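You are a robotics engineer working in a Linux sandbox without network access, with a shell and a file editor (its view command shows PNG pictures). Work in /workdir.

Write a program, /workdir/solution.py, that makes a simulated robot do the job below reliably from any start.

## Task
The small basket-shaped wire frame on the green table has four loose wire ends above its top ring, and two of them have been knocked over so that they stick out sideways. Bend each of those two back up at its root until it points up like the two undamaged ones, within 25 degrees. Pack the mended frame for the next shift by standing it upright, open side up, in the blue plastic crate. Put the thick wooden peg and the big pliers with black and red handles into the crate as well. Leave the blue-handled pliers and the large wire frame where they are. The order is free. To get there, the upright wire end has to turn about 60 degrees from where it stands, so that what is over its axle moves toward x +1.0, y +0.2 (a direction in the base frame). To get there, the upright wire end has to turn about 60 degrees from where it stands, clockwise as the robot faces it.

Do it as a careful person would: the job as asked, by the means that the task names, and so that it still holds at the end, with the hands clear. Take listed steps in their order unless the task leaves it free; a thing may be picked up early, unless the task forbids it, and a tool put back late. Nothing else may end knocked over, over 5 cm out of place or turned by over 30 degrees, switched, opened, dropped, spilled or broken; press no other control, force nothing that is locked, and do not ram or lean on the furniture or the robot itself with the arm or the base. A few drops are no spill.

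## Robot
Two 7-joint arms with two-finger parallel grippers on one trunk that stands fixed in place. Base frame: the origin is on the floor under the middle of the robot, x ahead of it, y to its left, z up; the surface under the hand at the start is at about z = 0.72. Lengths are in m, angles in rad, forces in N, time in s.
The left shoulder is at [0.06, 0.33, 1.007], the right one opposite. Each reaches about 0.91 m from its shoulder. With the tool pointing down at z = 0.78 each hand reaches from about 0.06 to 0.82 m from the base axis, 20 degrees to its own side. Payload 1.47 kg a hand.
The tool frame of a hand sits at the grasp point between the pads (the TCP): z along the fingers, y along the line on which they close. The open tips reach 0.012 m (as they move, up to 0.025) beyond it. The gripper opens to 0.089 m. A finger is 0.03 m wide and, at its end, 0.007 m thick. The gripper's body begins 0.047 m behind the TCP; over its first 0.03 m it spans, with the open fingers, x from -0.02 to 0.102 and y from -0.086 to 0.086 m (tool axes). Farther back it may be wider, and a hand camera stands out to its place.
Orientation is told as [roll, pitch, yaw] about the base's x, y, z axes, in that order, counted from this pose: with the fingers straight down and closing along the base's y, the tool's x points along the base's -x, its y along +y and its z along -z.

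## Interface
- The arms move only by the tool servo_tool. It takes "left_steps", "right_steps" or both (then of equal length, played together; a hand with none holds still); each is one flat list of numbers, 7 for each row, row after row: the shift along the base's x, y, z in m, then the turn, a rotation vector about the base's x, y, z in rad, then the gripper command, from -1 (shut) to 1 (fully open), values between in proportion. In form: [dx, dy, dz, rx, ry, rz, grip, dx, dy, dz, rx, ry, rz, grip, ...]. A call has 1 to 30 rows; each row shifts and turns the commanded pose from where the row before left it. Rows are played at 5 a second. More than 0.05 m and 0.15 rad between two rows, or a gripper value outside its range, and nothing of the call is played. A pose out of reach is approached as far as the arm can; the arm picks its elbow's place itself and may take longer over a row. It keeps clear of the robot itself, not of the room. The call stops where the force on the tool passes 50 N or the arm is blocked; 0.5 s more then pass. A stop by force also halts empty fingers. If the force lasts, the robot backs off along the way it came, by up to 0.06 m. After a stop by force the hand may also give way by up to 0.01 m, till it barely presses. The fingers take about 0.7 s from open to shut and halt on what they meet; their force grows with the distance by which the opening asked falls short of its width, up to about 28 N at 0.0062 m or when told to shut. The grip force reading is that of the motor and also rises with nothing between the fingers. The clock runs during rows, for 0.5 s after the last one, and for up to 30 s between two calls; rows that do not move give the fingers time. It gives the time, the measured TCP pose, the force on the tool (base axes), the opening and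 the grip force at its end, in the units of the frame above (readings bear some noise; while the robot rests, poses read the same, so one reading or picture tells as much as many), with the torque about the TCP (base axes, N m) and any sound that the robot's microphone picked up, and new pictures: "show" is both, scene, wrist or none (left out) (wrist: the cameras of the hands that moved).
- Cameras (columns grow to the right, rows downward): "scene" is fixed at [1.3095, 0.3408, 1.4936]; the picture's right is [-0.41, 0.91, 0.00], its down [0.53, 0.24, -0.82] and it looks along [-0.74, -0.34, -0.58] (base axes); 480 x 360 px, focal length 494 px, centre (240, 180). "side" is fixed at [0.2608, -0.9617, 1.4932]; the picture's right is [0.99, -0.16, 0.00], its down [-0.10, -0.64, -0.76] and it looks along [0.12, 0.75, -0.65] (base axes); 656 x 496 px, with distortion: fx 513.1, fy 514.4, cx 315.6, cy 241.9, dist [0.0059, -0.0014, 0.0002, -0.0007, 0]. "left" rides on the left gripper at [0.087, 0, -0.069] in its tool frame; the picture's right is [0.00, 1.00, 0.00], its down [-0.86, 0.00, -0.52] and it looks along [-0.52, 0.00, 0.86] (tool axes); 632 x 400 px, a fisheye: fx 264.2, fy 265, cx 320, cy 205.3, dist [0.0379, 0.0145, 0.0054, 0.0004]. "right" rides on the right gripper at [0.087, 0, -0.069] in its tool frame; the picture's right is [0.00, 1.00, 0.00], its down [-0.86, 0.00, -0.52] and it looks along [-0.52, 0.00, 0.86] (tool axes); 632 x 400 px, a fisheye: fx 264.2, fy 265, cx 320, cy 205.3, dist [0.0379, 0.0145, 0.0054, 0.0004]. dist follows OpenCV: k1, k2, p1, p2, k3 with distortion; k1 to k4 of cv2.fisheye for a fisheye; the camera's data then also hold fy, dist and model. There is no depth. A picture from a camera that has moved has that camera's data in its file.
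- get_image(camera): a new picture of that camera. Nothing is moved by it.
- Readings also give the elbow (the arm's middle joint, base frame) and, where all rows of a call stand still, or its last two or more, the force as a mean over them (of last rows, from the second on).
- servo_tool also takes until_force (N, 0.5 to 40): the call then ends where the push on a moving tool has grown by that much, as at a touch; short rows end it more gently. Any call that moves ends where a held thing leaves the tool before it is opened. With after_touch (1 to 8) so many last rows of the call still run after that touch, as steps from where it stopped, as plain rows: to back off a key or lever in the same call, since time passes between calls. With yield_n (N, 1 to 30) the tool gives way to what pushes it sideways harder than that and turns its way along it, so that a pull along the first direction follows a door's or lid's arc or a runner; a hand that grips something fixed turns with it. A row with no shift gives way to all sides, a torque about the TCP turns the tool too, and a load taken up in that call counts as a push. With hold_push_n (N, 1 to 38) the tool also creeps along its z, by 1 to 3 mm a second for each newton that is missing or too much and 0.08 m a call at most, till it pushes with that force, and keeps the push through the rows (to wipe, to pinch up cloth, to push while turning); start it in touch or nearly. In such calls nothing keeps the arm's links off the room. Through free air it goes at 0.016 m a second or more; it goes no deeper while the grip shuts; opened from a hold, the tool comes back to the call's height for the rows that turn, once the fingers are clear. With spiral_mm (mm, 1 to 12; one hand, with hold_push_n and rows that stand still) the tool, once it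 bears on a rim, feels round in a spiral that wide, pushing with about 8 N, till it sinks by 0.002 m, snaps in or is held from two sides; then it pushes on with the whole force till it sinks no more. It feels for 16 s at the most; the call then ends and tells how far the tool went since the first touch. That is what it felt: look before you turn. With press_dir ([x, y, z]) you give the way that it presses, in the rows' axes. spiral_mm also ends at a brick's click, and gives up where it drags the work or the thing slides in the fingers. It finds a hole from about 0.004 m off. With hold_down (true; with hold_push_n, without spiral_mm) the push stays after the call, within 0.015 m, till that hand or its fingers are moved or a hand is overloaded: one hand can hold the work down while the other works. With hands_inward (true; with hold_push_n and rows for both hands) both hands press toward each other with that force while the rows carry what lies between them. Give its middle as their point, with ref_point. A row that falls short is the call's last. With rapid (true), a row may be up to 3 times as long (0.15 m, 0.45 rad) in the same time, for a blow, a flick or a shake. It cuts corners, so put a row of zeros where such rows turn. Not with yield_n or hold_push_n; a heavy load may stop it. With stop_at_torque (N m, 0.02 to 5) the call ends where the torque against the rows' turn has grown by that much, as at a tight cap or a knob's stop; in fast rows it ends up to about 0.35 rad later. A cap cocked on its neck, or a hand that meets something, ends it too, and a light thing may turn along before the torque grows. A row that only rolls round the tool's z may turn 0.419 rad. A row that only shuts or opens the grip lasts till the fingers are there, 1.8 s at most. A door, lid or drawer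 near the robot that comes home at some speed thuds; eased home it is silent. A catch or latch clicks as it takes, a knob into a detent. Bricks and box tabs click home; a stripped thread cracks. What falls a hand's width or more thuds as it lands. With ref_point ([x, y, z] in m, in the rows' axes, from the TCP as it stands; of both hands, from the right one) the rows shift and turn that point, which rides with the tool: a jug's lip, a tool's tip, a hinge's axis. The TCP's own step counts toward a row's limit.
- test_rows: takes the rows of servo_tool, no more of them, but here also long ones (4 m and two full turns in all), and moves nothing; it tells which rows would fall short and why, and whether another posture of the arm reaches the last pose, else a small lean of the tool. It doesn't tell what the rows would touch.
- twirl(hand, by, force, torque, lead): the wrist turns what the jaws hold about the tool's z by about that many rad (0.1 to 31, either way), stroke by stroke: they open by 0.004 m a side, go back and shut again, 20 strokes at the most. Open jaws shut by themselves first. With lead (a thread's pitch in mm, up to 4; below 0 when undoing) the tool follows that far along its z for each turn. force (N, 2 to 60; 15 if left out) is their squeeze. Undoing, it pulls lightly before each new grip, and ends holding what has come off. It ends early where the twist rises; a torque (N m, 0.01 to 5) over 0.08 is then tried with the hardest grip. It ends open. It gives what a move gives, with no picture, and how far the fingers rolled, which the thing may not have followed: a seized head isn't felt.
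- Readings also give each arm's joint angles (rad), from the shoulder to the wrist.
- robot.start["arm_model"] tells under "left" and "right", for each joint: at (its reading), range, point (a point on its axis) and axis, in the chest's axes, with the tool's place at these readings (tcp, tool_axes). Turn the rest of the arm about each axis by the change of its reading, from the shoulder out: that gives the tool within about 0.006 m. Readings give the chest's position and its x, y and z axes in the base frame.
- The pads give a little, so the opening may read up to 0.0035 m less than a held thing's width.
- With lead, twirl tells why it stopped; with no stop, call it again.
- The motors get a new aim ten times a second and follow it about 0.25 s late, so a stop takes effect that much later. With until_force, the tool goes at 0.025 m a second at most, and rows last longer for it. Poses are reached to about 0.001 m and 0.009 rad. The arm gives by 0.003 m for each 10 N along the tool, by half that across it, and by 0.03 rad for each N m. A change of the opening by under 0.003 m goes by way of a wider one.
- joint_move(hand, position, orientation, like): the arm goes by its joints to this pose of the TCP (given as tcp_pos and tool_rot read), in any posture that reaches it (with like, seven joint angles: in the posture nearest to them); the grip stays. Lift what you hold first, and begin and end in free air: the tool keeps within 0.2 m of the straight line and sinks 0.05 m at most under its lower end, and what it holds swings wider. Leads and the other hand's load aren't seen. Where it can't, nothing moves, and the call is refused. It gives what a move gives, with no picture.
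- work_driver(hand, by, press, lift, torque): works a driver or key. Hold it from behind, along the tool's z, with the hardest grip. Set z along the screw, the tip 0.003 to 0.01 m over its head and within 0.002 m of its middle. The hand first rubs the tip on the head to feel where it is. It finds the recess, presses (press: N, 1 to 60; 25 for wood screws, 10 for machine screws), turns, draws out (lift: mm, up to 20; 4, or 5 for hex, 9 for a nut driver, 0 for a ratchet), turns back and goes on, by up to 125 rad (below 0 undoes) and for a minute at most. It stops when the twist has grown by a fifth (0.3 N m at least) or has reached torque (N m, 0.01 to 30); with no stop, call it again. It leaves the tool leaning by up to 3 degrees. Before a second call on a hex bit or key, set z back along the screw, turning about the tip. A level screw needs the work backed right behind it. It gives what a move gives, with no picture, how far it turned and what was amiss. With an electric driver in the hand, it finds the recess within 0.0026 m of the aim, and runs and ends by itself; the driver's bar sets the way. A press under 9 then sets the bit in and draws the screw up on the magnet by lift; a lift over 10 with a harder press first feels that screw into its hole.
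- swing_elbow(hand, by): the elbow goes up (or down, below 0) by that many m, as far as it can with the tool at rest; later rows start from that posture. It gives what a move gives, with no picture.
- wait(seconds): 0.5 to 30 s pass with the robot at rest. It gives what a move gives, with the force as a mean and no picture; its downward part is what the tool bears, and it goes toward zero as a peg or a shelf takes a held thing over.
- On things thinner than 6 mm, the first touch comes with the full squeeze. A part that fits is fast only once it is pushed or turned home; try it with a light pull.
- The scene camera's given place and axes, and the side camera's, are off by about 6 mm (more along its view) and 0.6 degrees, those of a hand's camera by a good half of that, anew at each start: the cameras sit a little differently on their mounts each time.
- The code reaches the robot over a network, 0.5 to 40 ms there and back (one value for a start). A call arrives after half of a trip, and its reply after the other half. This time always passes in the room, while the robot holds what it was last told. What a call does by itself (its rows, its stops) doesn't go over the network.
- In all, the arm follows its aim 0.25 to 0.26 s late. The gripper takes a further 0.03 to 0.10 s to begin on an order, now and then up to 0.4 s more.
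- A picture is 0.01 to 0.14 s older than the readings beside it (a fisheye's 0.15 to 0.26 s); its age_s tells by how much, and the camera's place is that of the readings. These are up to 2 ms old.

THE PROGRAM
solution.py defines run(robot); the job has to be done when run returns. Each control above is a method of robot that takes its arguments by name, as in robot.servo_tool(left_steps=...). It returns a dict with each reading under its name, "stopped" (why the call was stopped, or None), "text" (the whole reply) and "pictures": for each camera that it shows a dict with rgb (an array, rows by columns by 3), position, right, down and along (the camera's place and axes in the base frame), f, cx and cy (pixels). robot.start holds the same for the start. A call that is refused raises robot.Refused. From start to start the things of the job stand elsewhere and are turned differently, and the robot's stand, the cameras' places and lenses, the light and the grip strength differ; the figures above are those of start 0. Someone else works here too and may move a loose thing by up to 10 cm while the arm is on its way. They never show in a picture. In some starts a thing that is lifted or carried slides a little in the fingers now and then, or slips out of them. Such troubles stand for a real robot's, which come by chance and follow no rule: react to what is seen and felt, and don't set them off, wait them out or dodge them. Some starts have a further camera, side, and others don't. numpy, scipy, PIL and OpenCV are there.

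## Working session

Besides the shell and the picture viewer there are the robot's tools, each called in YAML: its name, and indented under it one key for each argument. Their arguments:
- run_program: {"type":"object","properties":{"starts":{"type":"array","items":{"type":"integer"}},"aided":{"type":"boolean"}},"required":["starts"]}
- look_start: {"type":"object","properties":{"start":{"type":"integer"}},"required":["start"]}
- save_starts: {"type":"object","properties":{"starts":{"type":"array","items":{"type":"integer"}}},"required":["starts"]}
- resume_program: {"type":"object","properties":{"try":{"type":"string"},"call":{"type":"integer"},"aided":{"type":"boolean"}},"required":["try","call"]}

Start 0 reads:
time: 0.0
left_tcp_pos: [0.3625, 0.1478, 1.1216]
left_tool_rot: [0.0, 0.0, 0.0]
left_ft_force: [-1.6, -0.2, -0.9]
left_moment: [0.05, 0.0, 0.01]
left_grip_width: 0.0892
left_grip_force: 0.2
left_joint angles: [1.218, -0.478, -0.494, 1.984, -0.22, 1.585, -2.372]
left_elbow: [0.0499, 0.4267, 1.2896]
right_tcp_pos: [0.3453, -0.1844, 1.1097]
right_tool_rot: [0.0, 0.0, 0.0]
right_ft_force: [-0.7, -1.5, 0.3]
right_moment: [0.03, 0.02, -0.04]
right_grip_width: 0.0888
right_grip_force: 0.1
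right_joint angles: [1.185, -0.616, -0.482, 2.105, -0.271, 1.595, -2.367]
right_elbow: [0.0357, -0.4596, 1.2743]
chest position: [-0.0, -0.0, 1.0068]
chest axes: [[1.0, -0.0004, 0.0], [0.0004, 1.0, 0.0], [0.0, 0.0, 1.0]]
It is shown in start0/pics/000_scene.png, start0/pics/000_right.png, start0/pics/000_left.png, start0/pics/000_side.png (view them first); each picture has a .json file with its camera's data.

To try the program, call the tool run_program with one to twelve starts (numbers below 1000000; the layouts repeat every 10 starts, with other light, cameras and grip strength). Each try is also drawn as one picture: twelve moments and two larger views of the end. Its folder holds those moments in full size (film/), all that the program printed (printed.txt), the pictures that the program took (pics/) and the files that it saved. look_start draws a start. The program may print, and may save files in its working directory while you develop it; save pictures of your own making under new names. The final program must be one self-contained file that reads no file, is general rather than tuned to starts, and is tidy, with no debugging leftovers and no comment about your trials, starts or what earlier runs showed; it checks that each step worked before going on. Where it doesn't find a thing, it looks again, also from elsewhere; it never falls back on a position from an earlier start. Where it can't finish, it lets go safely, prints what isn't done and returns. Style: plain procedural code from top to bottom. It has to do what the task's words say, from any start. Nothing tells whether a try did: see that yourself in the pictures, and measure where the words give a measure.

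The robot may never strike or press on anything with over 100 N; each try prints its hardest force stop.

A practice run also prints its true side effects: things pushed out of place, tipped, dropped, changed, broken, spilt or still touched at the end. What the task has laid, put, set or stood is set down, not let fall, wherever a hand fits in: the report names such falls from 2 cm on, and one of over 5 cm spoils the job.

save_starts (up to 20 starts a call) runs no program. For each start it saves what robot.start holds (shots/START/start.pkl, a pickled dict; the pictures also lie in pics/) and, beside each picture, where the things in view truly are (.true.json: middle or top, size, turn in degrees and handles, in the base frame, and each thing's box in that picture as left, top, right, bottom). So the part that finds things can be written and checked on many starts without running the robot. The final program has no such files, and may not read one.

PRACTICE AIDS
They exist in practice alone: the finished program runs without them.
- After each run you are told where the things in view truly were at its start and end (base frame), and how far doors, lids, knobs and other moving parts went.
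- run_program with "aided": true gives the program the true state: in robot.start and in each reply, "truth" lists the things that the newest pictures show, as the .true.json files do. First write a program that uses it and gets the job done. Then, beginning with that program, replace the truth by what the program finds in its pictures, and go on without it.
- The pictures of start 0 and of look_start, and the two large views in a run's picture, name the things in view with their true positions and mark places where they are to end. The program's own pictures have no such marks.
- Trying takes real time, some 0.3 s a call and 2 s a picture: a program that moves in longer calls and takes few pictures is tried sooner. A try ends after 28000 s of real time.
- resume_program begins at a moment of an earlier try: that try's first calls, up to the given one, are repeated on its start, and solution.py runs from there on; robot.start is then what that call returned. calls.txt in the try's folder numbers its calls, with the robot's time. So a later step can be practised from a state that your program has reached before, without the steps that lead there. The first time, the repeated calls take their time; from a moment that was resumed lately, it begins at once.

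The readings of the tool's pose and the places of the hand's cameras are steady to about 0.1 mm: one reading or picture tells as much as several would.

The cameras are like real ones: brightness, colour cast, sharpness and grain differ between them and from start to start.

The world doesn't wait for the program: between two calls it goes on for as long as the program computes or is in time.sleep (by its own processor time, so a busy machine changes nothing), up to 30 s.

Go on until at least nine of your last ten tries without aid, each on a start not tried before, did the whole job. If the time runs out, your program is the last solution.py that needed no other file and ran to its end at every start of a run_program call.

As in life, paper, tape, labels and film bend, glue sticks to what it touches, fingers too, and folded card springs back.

```bash
cd /workdir; ls -laR . | head -50; nproc; python3 -c "import cv2, numpy, scipy; print(cv2.__version__, numpy.__version__, scipy.__version__)"; for f in start0/pics/*.json; do echo $f; cat $f; echo; done
```

```text
.:
total 16
drwxr-xr-x  4 agent agent 4096 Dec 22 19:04 .
drwxr-xr-x 22 root  root  4096 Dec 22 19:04 ..
drwxr-xr-x  2 agent agent 4096 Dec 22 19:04 pics
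drwxr-xr-x  3 agent agent 4096 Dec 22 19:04 start0

./pics:
total 8
drwxr-xr-x 2 agent agent 4096 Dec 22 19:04 .
drwxr-xr-x 4 agent agent 4096 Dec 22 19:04 ..

./start0:
total 12
drwxr-xr-x 3 agent agent 4096 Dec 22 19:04 .
drwxr-xr-x 4 agent agent 4096 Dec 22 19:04 ..
drwxr-xr-x 2 agent agent 4096 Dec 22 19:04 pics

./start0/pics:
total 1472
drwxr-xr-x 2 agent agent   4096 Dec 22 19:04 .
drwxr-xr-x 3 agent agent   4096 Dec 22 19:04 ..
-rw-r--r-- 1 agent agent    266 Jan  1  1970 000_left.json
-rw-r--r-- 1 agent agent 338673 Jan  1  1970 000_left.png
-rw-r--r-- 1 agent agent    271 Jan  1  1970 000_right.json
-rw-r--r-- 1 agent agent 368315 Jan  1  1970 000_right.png
-rw-r--r-- 1 agent agent    197 Jan  1  1970 000_scene.json
-rw-r--r-- 1 agent agent 294944 Jan  1  1970 000_scene.png
-rw-r--r-- 1 agent agent    278 Jan  1  1970 000_side.json
-rw-r--r-- 1 agent agent 473176 Jan  1  1970 000_side.png
2
4.12.0 2.3.5 1.16.1
start0/pics/000_left.json
{"position": [0.2759, 0.1479, 1.191], "right": [0.0022, 1.0, 0.0002], "down": [0.856, -0.002, 0.5169], "along": [0.5169, -0.001, -0.856], "f": 264.2, "cx": 320.0, "cy": 205.3, "fy": 265.0, "dist": [0.0379, 0.0145, 0.0054, 0.0004], "model": "fisheye", "age_s": 0.257}
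start0/pics/000_right.json
{"position": [0.2588, -0.184, 1.1785], "right": [0.0023, 1.0, 0.0005], "down": [0.8558, -0.0023, 0.5172], "along": [0.5172, -0.0008, -0.8558], "f": 264.2, "cx": 320.0, "cy": 205.3, "fy": 265.0, "dist": [0.0379, 0.0145, 0.0054, 0.0004], "model": "fisheye", "age_s": 0.205}
start0/pics/000_scene.json
{"position": [1.3095, 0.3408, 1.4936], "right": [-0.4125, 0.9109, 0.0], "down": [0.526, 0.2382, -0.8165], "along": [-0.7438, -0.3368, -0.5774], "f": 494.5, "cx": 240.0, "cy": 180.0, "age_s": 0.085}
start0/pics/000_side.json
{"position": [0.2608, -0.9617, 1.4932], "right": [0.9872, -0.1595, 0.0], "down": [-0.1037, -0.6422, -0.7595], "along": [0.1211, 0.7498, -0.6505], "f": 513.1, "cx": 315.6, "cy": 241.9, "fy": 514.4, "dist": [0.0059, -0.0014, 0.0002, -0.0007, 0], "model": "radial", "age_s": 0.082}
```

View /workdir/start0/pics/000_scene.png

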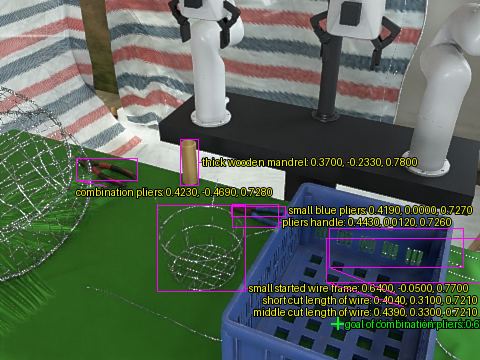

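View /workdir/start0/pics/000_right.png

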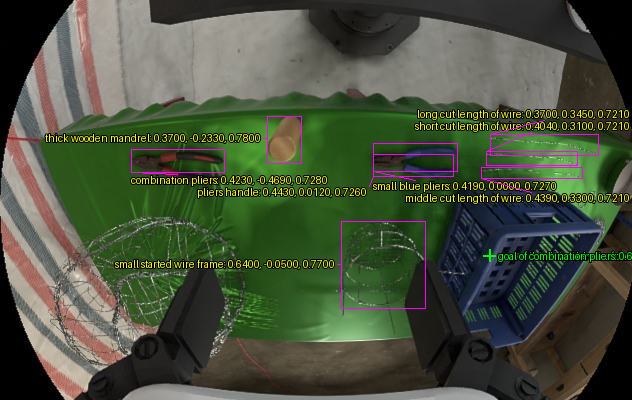

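View /workdir/start0/pics/000_left.png

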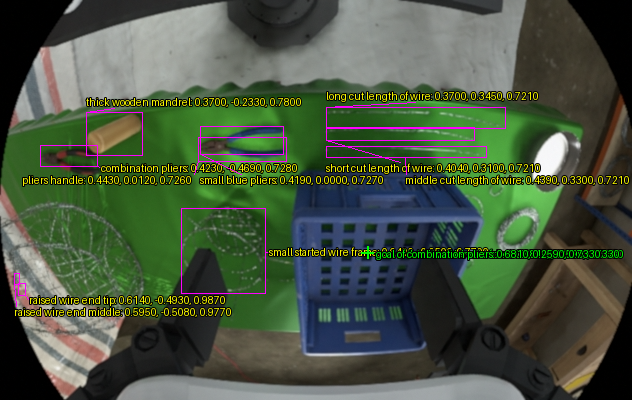

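View /workdir/start0/pics/000_side.png

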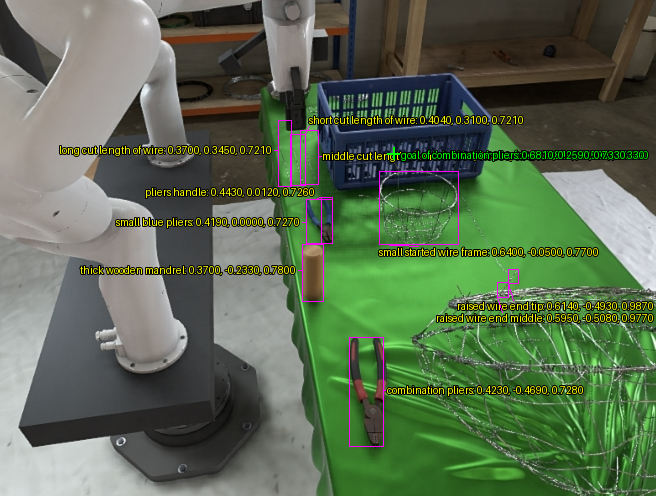

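save_starts:
  starts: [0,1,2,3,4,5,6,7,8,9,10,11,12,13,14,15,16,17,18,19]

```text
shots/0: start.pkl, pics/000_scene.true.json, pics/000_right.true.json, pics/000_left.true.json, pics/000_side.true.json
shots/1: start.pkl, pics/000_scene.true.json, pics/000_right.true.json, pics/000_left.true.json, pics/000_side.true.json
shots/2: start.pkl, pics/000_scene.true.json, pics/000_right.true.json, pics/000_left.true.json, pics/000_side.true.json
shots/3: start.pkl, pics/000_scene.true.json, pics/000_right.true.json, pics/000_left.true.json, pics/000_side.true.json
shots/4: start.pkl, pics/000_scene.true.json, pics/000_right.true.json, pics/000_left.true.json, pics/000_side.true.json
shots/5: start.pkl, pics/000_scene.true.json, pics/000_right.true.json, pics/000_left.true.json, pics/000_side.true.json
shots/6: start.pkl, pics/000_scene.true.json, pics/000_right.true.json, pics/000_left.true.json, pics/000_side.true.json
shots/7: start.pkl, pics/000_scene.true.json, pics/000_right.true.json, pics/000_left.true.json, pics/000_side.true.json
shots/8: start.pkl, pics/000_scene.true.json, pics/000_right.true.json, pics/000_left.true.json, pics/000_side.true.json
shots/9: start.pkl, pics/000_scene.true.json, pics/000_right.true.json, pics/000_left.true.json, pics/000_side.true.json
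shots/10: start.pkl, pics/000_scene.true.json, pics/000_right.true.json, pics/000_left.true.json, pics/000_side.true.json
shots/11: start.pkl, pics/000_scene.true.json, pics/000_right.true.json, pics/000_left.true.json, pics/000_side.true.json
shots/12: start.pkl, pics/000_scene.true.json, pics/000_right.true.json, pics/000_left.true.json, pics/000_side.true.json
shots/13: start.pkl, pics/000_scene.true.json, pics/000_right.true.json, pics/000_left.true.json, pics/000_side.true.json
shots/14: start.pkl, pics/000_scene.true.json, pics/000_right.true.json, pics/000_left.true.json, pics/000_side.true.json
shots/15: start.pkl, pics/000_scene.true.json, pics/000_right.true.json, pics/000_left.true.json, pics/000_side.true.json
shots/16: start.pkl, pics/000_scene.true.json, pics/000_right.true.json, pics/000_left.true.json, pics/000_side.true.json
shots/17: start.pkl, pics/000_scene.true.json, pics/000_right.true.json, pics/000_left.true.json, pics/000_side.true.json
shots/18: start.pkl, pics/000_scene.true.json, pics/000_right.true.json, pics/000_left.true.json, pics/000_side.true.json
shots/19: start.pkl, pics/000_scene.true.json, pics/000_right.true.json, pics/000_left.true.json, pics/000_side.true.json
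```

```bash
cd /workdir; ls shots/0 shots/0/pics; for f in shots/0/pics/*.true.json; do echo $f; cat $f; echo; done; python3 -c "
import pickle
d=pickle.load(open('shots/0/start.pkl','rb'))
for k,v in d.items():
    if k=='pictures':
        for c,p in v.items(): print(c,{a:(b.shape if a=='rgb' else b) for a,b in p.items()})
    else: print(k,repr(v))
"
```

```text
shots/0:
pics
start.pkl

shots/0/pics:
000_left.json
000_left.png
000_left.true.json
000_right.json
000_right.png
000_right.true.json
000_scene.json
000_scene.png
000_scene.true.json
000_side.json
000_side.png
000_side.true.json
shots/0/pics/000_left.true.json
{"time_s": 0.0, "things": [{"name": "small started wire frame", "centre": [0.64, -0.05, 0.77], "size": [0.174, 0.173, 0.102], "yaw": 180.0, "tilt": 0, "foot_top_z": [0.72, 0.821], "box": [181, 208, 265, 293]}, {"name": "crate", "top": [0.681, 0.259, 0.733], "size": [0.362, 0.262], "yaw": 180.0}, {"name": "thick wooden mandrel", "centre": [0.37, -0.233, 0.78], "size": [0.04, 0.04, 0.12], "yaw": 87.0, "tilt": 0, "foot_top_z": [0.72, 0.84], "box": [86, 112, 142, 155]}, {"name": "combination pliers", "centre": [0.423, -0.469, 0.728], "size": [0.21, 0.048, 0.019], "yaw": -98.0, "tilt": 0, "foot_top_z": [0.719, 0.738], "box": [40, 145, 97, 166]}, {"name": "small blue pliers", "centre": [0.419, 0.0, 0.727], "size": [0.168, 0.039, 0.015], "yaw": -85.0, "tilt": 0, "foot_top_z": [0.719, 0.734], "box": [200, 126, 283, 154]}, {"name": "pliers handle", "centre": [0.443, 0.012, 0.726], "moves": "turns", "axis": [0.0, 0.0, -1.0], "pivot": [0.43, -0.04, 0.727], "now": 6.0, "shut_open": [0.0, 32.0], "box": [198, 137, 286, 161]}, {"name": "raised wire end tip", "centre": [0.614, -0.493, 0.987], "moves": "turns", "axis": [-0.22, -0.7, 0.68], "pivot": [0.605, -0.501, 0.982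], "now": -0.0, "shut_open": [0.0, 178.0], "box": [18, 283, 25, 295]}, {"name": "raised wire end middle", "centre": [0.595, -0.508, 0.977], "moves": "turns", "axis": [-0.67, 0.62, 0.41], "pivot": [0.586, -0.514, 0.971], "now": 0.0, "shut_open": [0.0, 178.0], "box": [14, 273, 19, 284]}, {"name": "short cut length of wire", "centre": [0.404, 0.31, 0.721], "corners": [[0.408, 0.16, 0.721], [0.408, 0.16, 0.721], [0.411, 0.46, 0.721], [0.411, 0.46, 0.721]], "top_z": 0.721, "box": [326, 127, 474, 140]}, {"name": "long cut length of wire", "centre": [0.37, 0.345, 0.721], "corners": [[0.373, 0.16, 0.721], [0.373, 0.16, 0.721], [0.377, 0.53, 0.721], [0.377, 0.53, 0.721]], "top_z": 0.721, "box": [326, 107, 505, 128]}, {"name": "middle cut length of wire", "centre": [0.439, 0.33, 0.721], "corners": [[0.445, 0.16, 0.721], [0.445, 0.16, 0.721], [0.444, 0.5, 0.721], [0.444, 0.5, 0.721]], "top_z": 0.721, "box": [326, 146, 486, 157]}]}
shots/0/pics/000_right.true.json
{"time_s": 0.0, "things": [{"name": "small started wire frame", "centre": [0.64, -0.05, 0.77], "size": [0.174, 0.173, 0.102], "yaw": 180.0, "tilt": 0, "foot_top_z": [0.72, 0.821], "box": [341, 221, 425, 308]}, {"name": "crate", "top": [0.681, 0.259, 0.733], "size": [0.362, 0.262], "yaw": 180.0}, {"name": "thick wooden mandrel", "centre": [0.37, -0.233, 0.78], "size": [0.04, 0.04, 0.12], "yaw": 87.0, "tilt": 0, "foot_top_z": [0.72, 0.84], "box": [267, 116, 301, 163]}, {"name": "combination pliers", "centre": [0.423, -0.469, 0.728], "size": [0.21, 0.048, 0.019], "yaw": -98.0, "tilt": 0, "foot_top_z": [0.719, 0.738], "box": [131, 149, 224, 172]}, {"name": "small blue pliers", "centre": [0.419, 0.0, 0.727], "size": [0.168, 0.039, 0.015], "yaw": -85.0, "tilt": 0, "foot_top_z": [0.719, 0.734], "box": [373, 143, 457, 171]}, {"name":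 "pliers handle", "centre": [0.443, 0.012, 0.726], "moves": "turns", "axis": [0.0, 0.0, -1.0], "pivot": [0.43, -0.04, 0.727], "now": 6.0, "shut_open": [0.0, 32.0], "box": [373, 154, 453, 176]}, {"name": "raised wire end tip", "centre": [0.614, -0.493, 0.987], "moves": "turns", "axis": [-0.22, -0.7, 0.68], "pivot": [0.605, -0.501, 0.982], "now": -0.0, "shut_open": [0.0, 178.0]}, {"name": "raised wire end middle", "centre": [0.595, -0.508, 0.977], "moves": "turns", "axis": [-0.67, 0.62, 0.41], "pivot": [0.586, -0.514, 0.971], "now": 0.0, "shut_open": [0.0, 178.0]}, {"name": "short cut length of wire", "centre": [0.404, 0.31, 0.721], "corners": [[0.408, 0.16, 0.721], [0.408, 0.16, 0.721], [0.411, 0.46, 0.721], [0.411, 0.46, 0.721]], "top_z": 0.721, "box": [486, 151, 577, 165]}, {"name": "long cut length of wire", "centre": [0.37, 0.345, 0.721], "corners": [[0.373, 0.16, 0.721], [0.373, 0.16, 0.721], [0.377, 0.53, 0.721], [0.377, 0.53, 0.721]], "top_z": 0.721, "box": [490, 134, 598, 155]}, {"name": "middle cut length of wire", "centre": [0.439, 0.33, 0.721], "corners": [[0.445, 0.16, 0.721], [0.445, 0.16, 0.721], [0.444, 0.5, 0.721], [0.444, 0.5, 0.721]], "top_z": 0.721, "box": [481, 167, 582, 178]}]}
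shots/0/pics/000_scene.true.json
{"time_s": 0.0, "things": [{"name": "small started wire frame", "centre": [0.64, -0.05, 0.77], "size": [0.174, 0.173, 0.102], "yaw": 180.0, "tilt": 0, "foot_top_z": [0.72, 0.821], "box": [157, 205, 245, 291]}, {"name": "crate", "top": [0.681, 0.259, 0.733], "size": [0.362, 0.262], "yaw": 180.0}, {"name": "thick wooden mandrel", "centre": [0.37, -0.233, 0.78], "size": [0.04, 0.04, 0.12], "yaw": 87.0, "tilt": 0, "foot_top_z": [0.72, 0.84], "box": [180, 139, 198, 185]}, {"name": "combination pliers", "centre": [0.423, -0.469, 0.728], "size": [0.21, 0.048, 0.019], "yaw": -98.0, "tilt": 0, "foot_top_z": [0.719, 0.738], "box": [76, 158, 137, 180]}, {"name": "small blue pliers", "centre": [0.419, 0.0, 0.727], "size": [0.168, 0.039, 0.015], "yaw": -85.0, "tilt": 0, "foot_top_z": [0.719, 0.734], "box": [231, 206, 285, 216]}, {"name": "pliers handle", "centre": [0.443, 0.012, 0.726], "moves": "turns", "axis": [0.0, 0.0, -1.0], "pivot": [0.43, -0.04, 0.727], "now": 6.0, "shut_open": [0.0, 32.0], "box": [232, 204, 278, 227]}, {"name": "raised wire end tip", "centre": [0.614, -0.493, 0.987], "moves": "turns", "axis": [-0.22, -0.7, 0.68], "pivot": [0.605, -0.501, 0.982], "now": -0.0, "shut_open": [0.0, 178.0]}, {"name": "raised wire end middle", "centre": [0.595, -0.508, 0.977], "moves": "turns", "axis": [-0.67, 0.62, 0.41], "pivot": [0.586, -0.514, 0.971], "now": 0.0, "shut_open": [0.0, 178.0]}, {"name": "short cut length of wire", "centre": [0.404, 0.31, 0.721], "corners": [[0.408, 0.16, 0.721], [0.408, 0.16, 0.721], [0.411, 0.46, 0.721], [0.411, 0.46, 0.721]], "top_z": 0.721, "box": [329, 228, 463, 267]}, {"name": "long cut length of wire", "centre": [0.37, 0.345, 0.721], "corners": [[0.373, 0.16, 0.721], [0.373, 0.16, 0.721], [0.377, 0.53, 0.721],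 [0.377, 0.53, 0.721]], "top_z": 0.721}, {"name": "middle cut length of wire", "centre": [0.439, 0.33, 0.721], "corners": [[0.445, 0.16, 0.721], [0.445, 0.16, 0.721], [0.444, 0.5, 0.721], [0.444, 0.5, 0.721]], "top_z": 0.721, "box": [326, 238, 480, 282]}]}
shots/0/pics/000_side.true.json
{"time_s": 0.0, "things": [{"name": "small started wire frame", "centre": [0.64, -0.05, 0.77], "size": [0.174, 0.173, 0.102], "yaw": 180.0, "tilt": 0, "foot_top_z": [0.72, 0.821], "box": [379, 171, 458, 244]}, {"name": "crate", "top": [0.681, 0.259, 0.733], "size": [0.362, 0.262], "yaw": 180.0}, {"name": "thick wooden mandrel", "centre": [0.37, -0.233, 0.78], "size": [0.04, 0.04, 0.12], "yaw": 87.0, "tilt": 0, "foot_top_z": [0.72, 0.84], "box": [302, 244, 323, 301]}, {"name": "combination pliers", "centre": [0.423, -0.469, 0.728], "size": [0.21, 0.048, 0.019], "yaw": -98.0, "tilt": 0, "foot_top_z": [0.719, 0.738], "box": [349, 337, 383, 446]}, {"name": "small blue pliers", "centre": [0.419, 0.0, 0.727], "size": [0.168, 0.039, 0.015], "yaw": -85.0, "tilt": 0, "foot_top_z": [0.719, 0.734], "box": [306, 199, 332, 243]}, {"name": "pliers handle", "centre": [0.443, 0.012, 0.726], "moves": "turns", "axis": [0.0, 0.0, -1.0], "pivot": [0.43, -0.04, 0.727], "now": 6.0, "shut_open": [0.0, 32.0], "box": [321, 197, 332, 243]}, {"name": "raised wire end tip", "centre": [0.614, -0.493, 0.987], "moves": "turns", "axis": [-0.22, -0.7, 0.68], "pivot": [0.605, -0.501, 0.982], "now": -0.0, "shut_open": [0.0, 178.0], "box": [508, 269, 518, 283]}, {"name": "raised wire end middle", "centre": [0.595, -0.508, 0.977], "moves": "turns", "axis": [-0.67, 0.62, 0.41], "pivot": [0.586, -0.514, 0.971], "now": 0.0, "shut_open": [0.0, 178.0], "box": [497, 282, 508, 297]}, {"name": "short cut length of wire", "centre":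 [0.404, 0.31, 0.721], "corners": [[0.408, 0.16, 0.721], [0.408, 0.16, 0.721], [0.411, 0.46, 0.721], [0.411, 0.46, 0.721]], "top_z": 0.721, "box": [290, 134, 305, 185]}, {"name": "long cut length of wire", "centre": [0.37, 0.345, 0.721], "corners": [[0.373, 0.16, 0.721], [0.373, 0.16, 0.721], [0.377, 0.53, 0.721], [0.377, 0.53, 0.721]], "top_z": 0.721, "box": [278, 120, 291, 186]}, {"name": "middle cut length of wire", "centre": [0.439, 0.33, 0.721], "corners": [[0.445, 0.16, 0.721], [0.445, 0.16, 0.721], [0.444, 0.5, 0.721], [0.444, 0.5, 0.721]], "top_z": 0.721, "box": [300, 130, 318, 184]}]}
stopped None
text 'time: 0.0\nleft_tcp_pos: [0.3625, 0.1478, 1.1216]\nleft_tool_rot: [0.0, 0.0, 0.0]\nleft_ft_force: [-1.6, -0.2, -0.9]\nleft_moment: [0.05, 0.0, 0.01]\nleft_grip_width: 0.0892\nleft_grip_force: 0.2\nleft_joint angles: [1.218, -0.478, -0.494, 1.984, -0.22, 1.585, -2.372]\nleft_elbow: [0.0499, 0.4267, 1.2896]\nright_tcp_pos: [0.3453, -0.1844, 1.1097]\nright_tool_rot: [0.0, 0.0, 0.0]\nright_ft_force: [-0.7, -1.5, 0.3]\nright_moment: [0.03, 0.02, -0.04]\nright_grip_width: 0.0888\nright_grip_force: 0.1\nright_joint angles: [1.185, -0.616, -0.482, 2.105, -0.271, 1.595, -2.367]\nright_elbow: [0.0357, -0.4596, 1.2743]\nchest position: [-0.0, -0.0, 1.0068]\nchest axes: [[1.0, -0.0004, 0.0], [0.0004, 1.0, 0.0], [0.0, 0.0, 1.0]]'
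time 0.0
left_tcp_pos [0.3625, 0.1478, 1.1216]
left_tool_rot [0.0, 0.0, 0.0]
left_ft_force [-1.6, -0.2, -0.9]
left_moment [0.05, 0.0, 0.01]
left_grip_width 0.0892
left_grip_force 0.2
left_joint angles [1.218, -0.478, -0.494, 1.984, -0.22, 1.585, -2.372]
left_elbow [0.0499, 0.4267, 1.2896]
right_tcp_pos [0.3453, -0.1844, 1.1097]
right_tool_rot [0.0, 0.0, 0.0]
right_ft_force [-0.7, -1.5, 0.3]
right_moment [0.03, 0.02, -0.04]
right_grip_width 0.0888
right_grip_force 0.1
right_joint angles [1.185, -0.616, -0.482, 2.105, -0.271, 1.595, -2.367]
right_elbow [0.0357, -0.4596, 1.2743]
chest position [-0.0, -0.0, 1.0068]
chest axes [[1.0, -0.0004, 0.0], [0.0004, 1.0, 0.0], [0.0, 0.0, 1.0]]
scene {'position': array([1.3095, 0.3408, 1.4936]), 'right': array([-0.4125,  0.9109,  0.    ]), 'down': array([ 0.526 ,  0.2382, -0.8165]), 'along': array([-0.7438, -0.3368, -0.5774]), 'f': 494.5, 'cx': 240.0, 'cy': 180.0, 'age_s': 0.085, 'rgb': (360, 480, 3)}
right {'position': array([ 0.2588, -0.184 ,  1.1785]), 'right': array([2.3e-03, 1.0e+00, 5.0e-04]), 'down': array([ 0.8558, -0.0023,  0.5172]), 'along': array([ 5.172e-01, -8.000e-04, -8.558e-01]), 'f': 264.2, 'cx': 320.0, 'cy': 205.3, 'fy': 265.0, 'dist': array([0.0379, 0.0145, 0.0054, 0.0004]), 'model': 'fisheye', 'age_s': 0.205, 'rgb': (400, 632, 3)}
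left {'position': array([0.2759, 0.1479, 1.191 ]), 'right': array([2.2e-03, 1.0e+00, 2.0e-04]), 'down': array([ 0.856 , -0.002 ,  0.5169]), 'along': array([ 0.5169, -0.001 , -0.856 ]), 'f': 264.2, 'cx': 320.0, 'cy': 205.3, 'fy': 265.0, 'dist': array([0.0379, 0.0145, 0.0054, 0.0004]), 'model': 'fisheye', 'age_s': 0.257, 'rgb': (400, 632, 3)}
side {'position': array([ 0.2608, -0.9617,  1.4932]), 'right': array([ 0.9872, -0.1595,  0.    ]), 'down': array([-0.1037, -0.6422, -0.7595]), 'along': array([ 0.1211,  0.7498, -0.6505]), 'f': 513.1, 'cx': 315.6, 'cy': 241.9, 'fy': 514.4, 'dist': array([ 0.0059, -0.0014,  0.0002, -0.0007,  0.    ]), 'model': 'radial', 'age_s': 0.082, 'rgb': (496, 656, 3)}
arm_model {'left': {'at': [1.21876, -0.47752, -0.49393, 1.98496, -0.21974, 1.58389, -2.3719], 'range': [[-3.05433, 3.05433], [-2.02458, 2.05949], [-3.05433, 3.05433], [-0.05236, 3.15905], [-3.05433, 3.05433], [-1.65806, 3.10669], [-3.05433, 3.05433]], 'point': [[0.06, 0.33, 0.0], [0.06, 0.33, 0.0], [0.0136, 0.4564, 0.2602], [0.0511, 0.4265, 0.2815], [0.308, 0.2009, 0.3616], [0.308, 0.2009, 0.3616], [0.3626, 0.148, 0.2646]], 'axis': [[0.0, 0.0, -1.0], [0.9387, 0.3447, 0.0], [0.1584, -0.4314, -0.8881], [0.6814, 0.6987, -0.2179], [-0.7179, 0.696, -0.0131], [0.6961, 0.718, 0.0], [0.0, 0.0, 1.0]], 'slides': [False, False, False, False, False, False, False], 'tcp': [0.3626, 0.148, 0.1148], 'tool_axes': [[-1.0, 0.0003, 0.0], [0.0003, 1.0, 0.0], [0.0, 0.0, -1.0]]}, 'right': {'at': [1.1849, -0.61575, -0.48171, 2.10452, -0.27105, 1.59593, -2.36684], 'range': [[-3.05433, 3.05433], [-2.02458, 2.05949], [-3.05433, 3.05433], [-0.05236, 3.15905], [-3.05433, 3.05433], [-1.65806, 3.10669], [-3.05433, 3.05433]], 'point': [[0.06, -0.33, 0.0], [0.06, -0.33, 0.0], [-0.0037, -0.4868, 0.2392], [0.0331, -0.4608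, 0.266], [0.291, -0.2375, 0.3494], [0.291, -0.2375, 0.3494], [0.3454, -0.1843, 0.2524]], 'axis': [[0.0, 0.0, 1.0], [-0.9265, 0.3764, 0.0], [-0.2174, -0.5352, 0.8163], [-0.6786, 0.684, 0.2676], [0.7146, 0.6991, 0.0255], [-0.6993, 0.7148, 0.0001], [0.0001, 0.0002, -1.0]], 'slides': [False, False, False, False, False, False, False], 'tcp': [0.3454, -0.1843, 0.1026], 'tool_axes': [[-1.0, 0.0003, -0.0001], [0.0003, 1.0, 0.0002], [0.0001, 0.0002, -1.0]]}}
```

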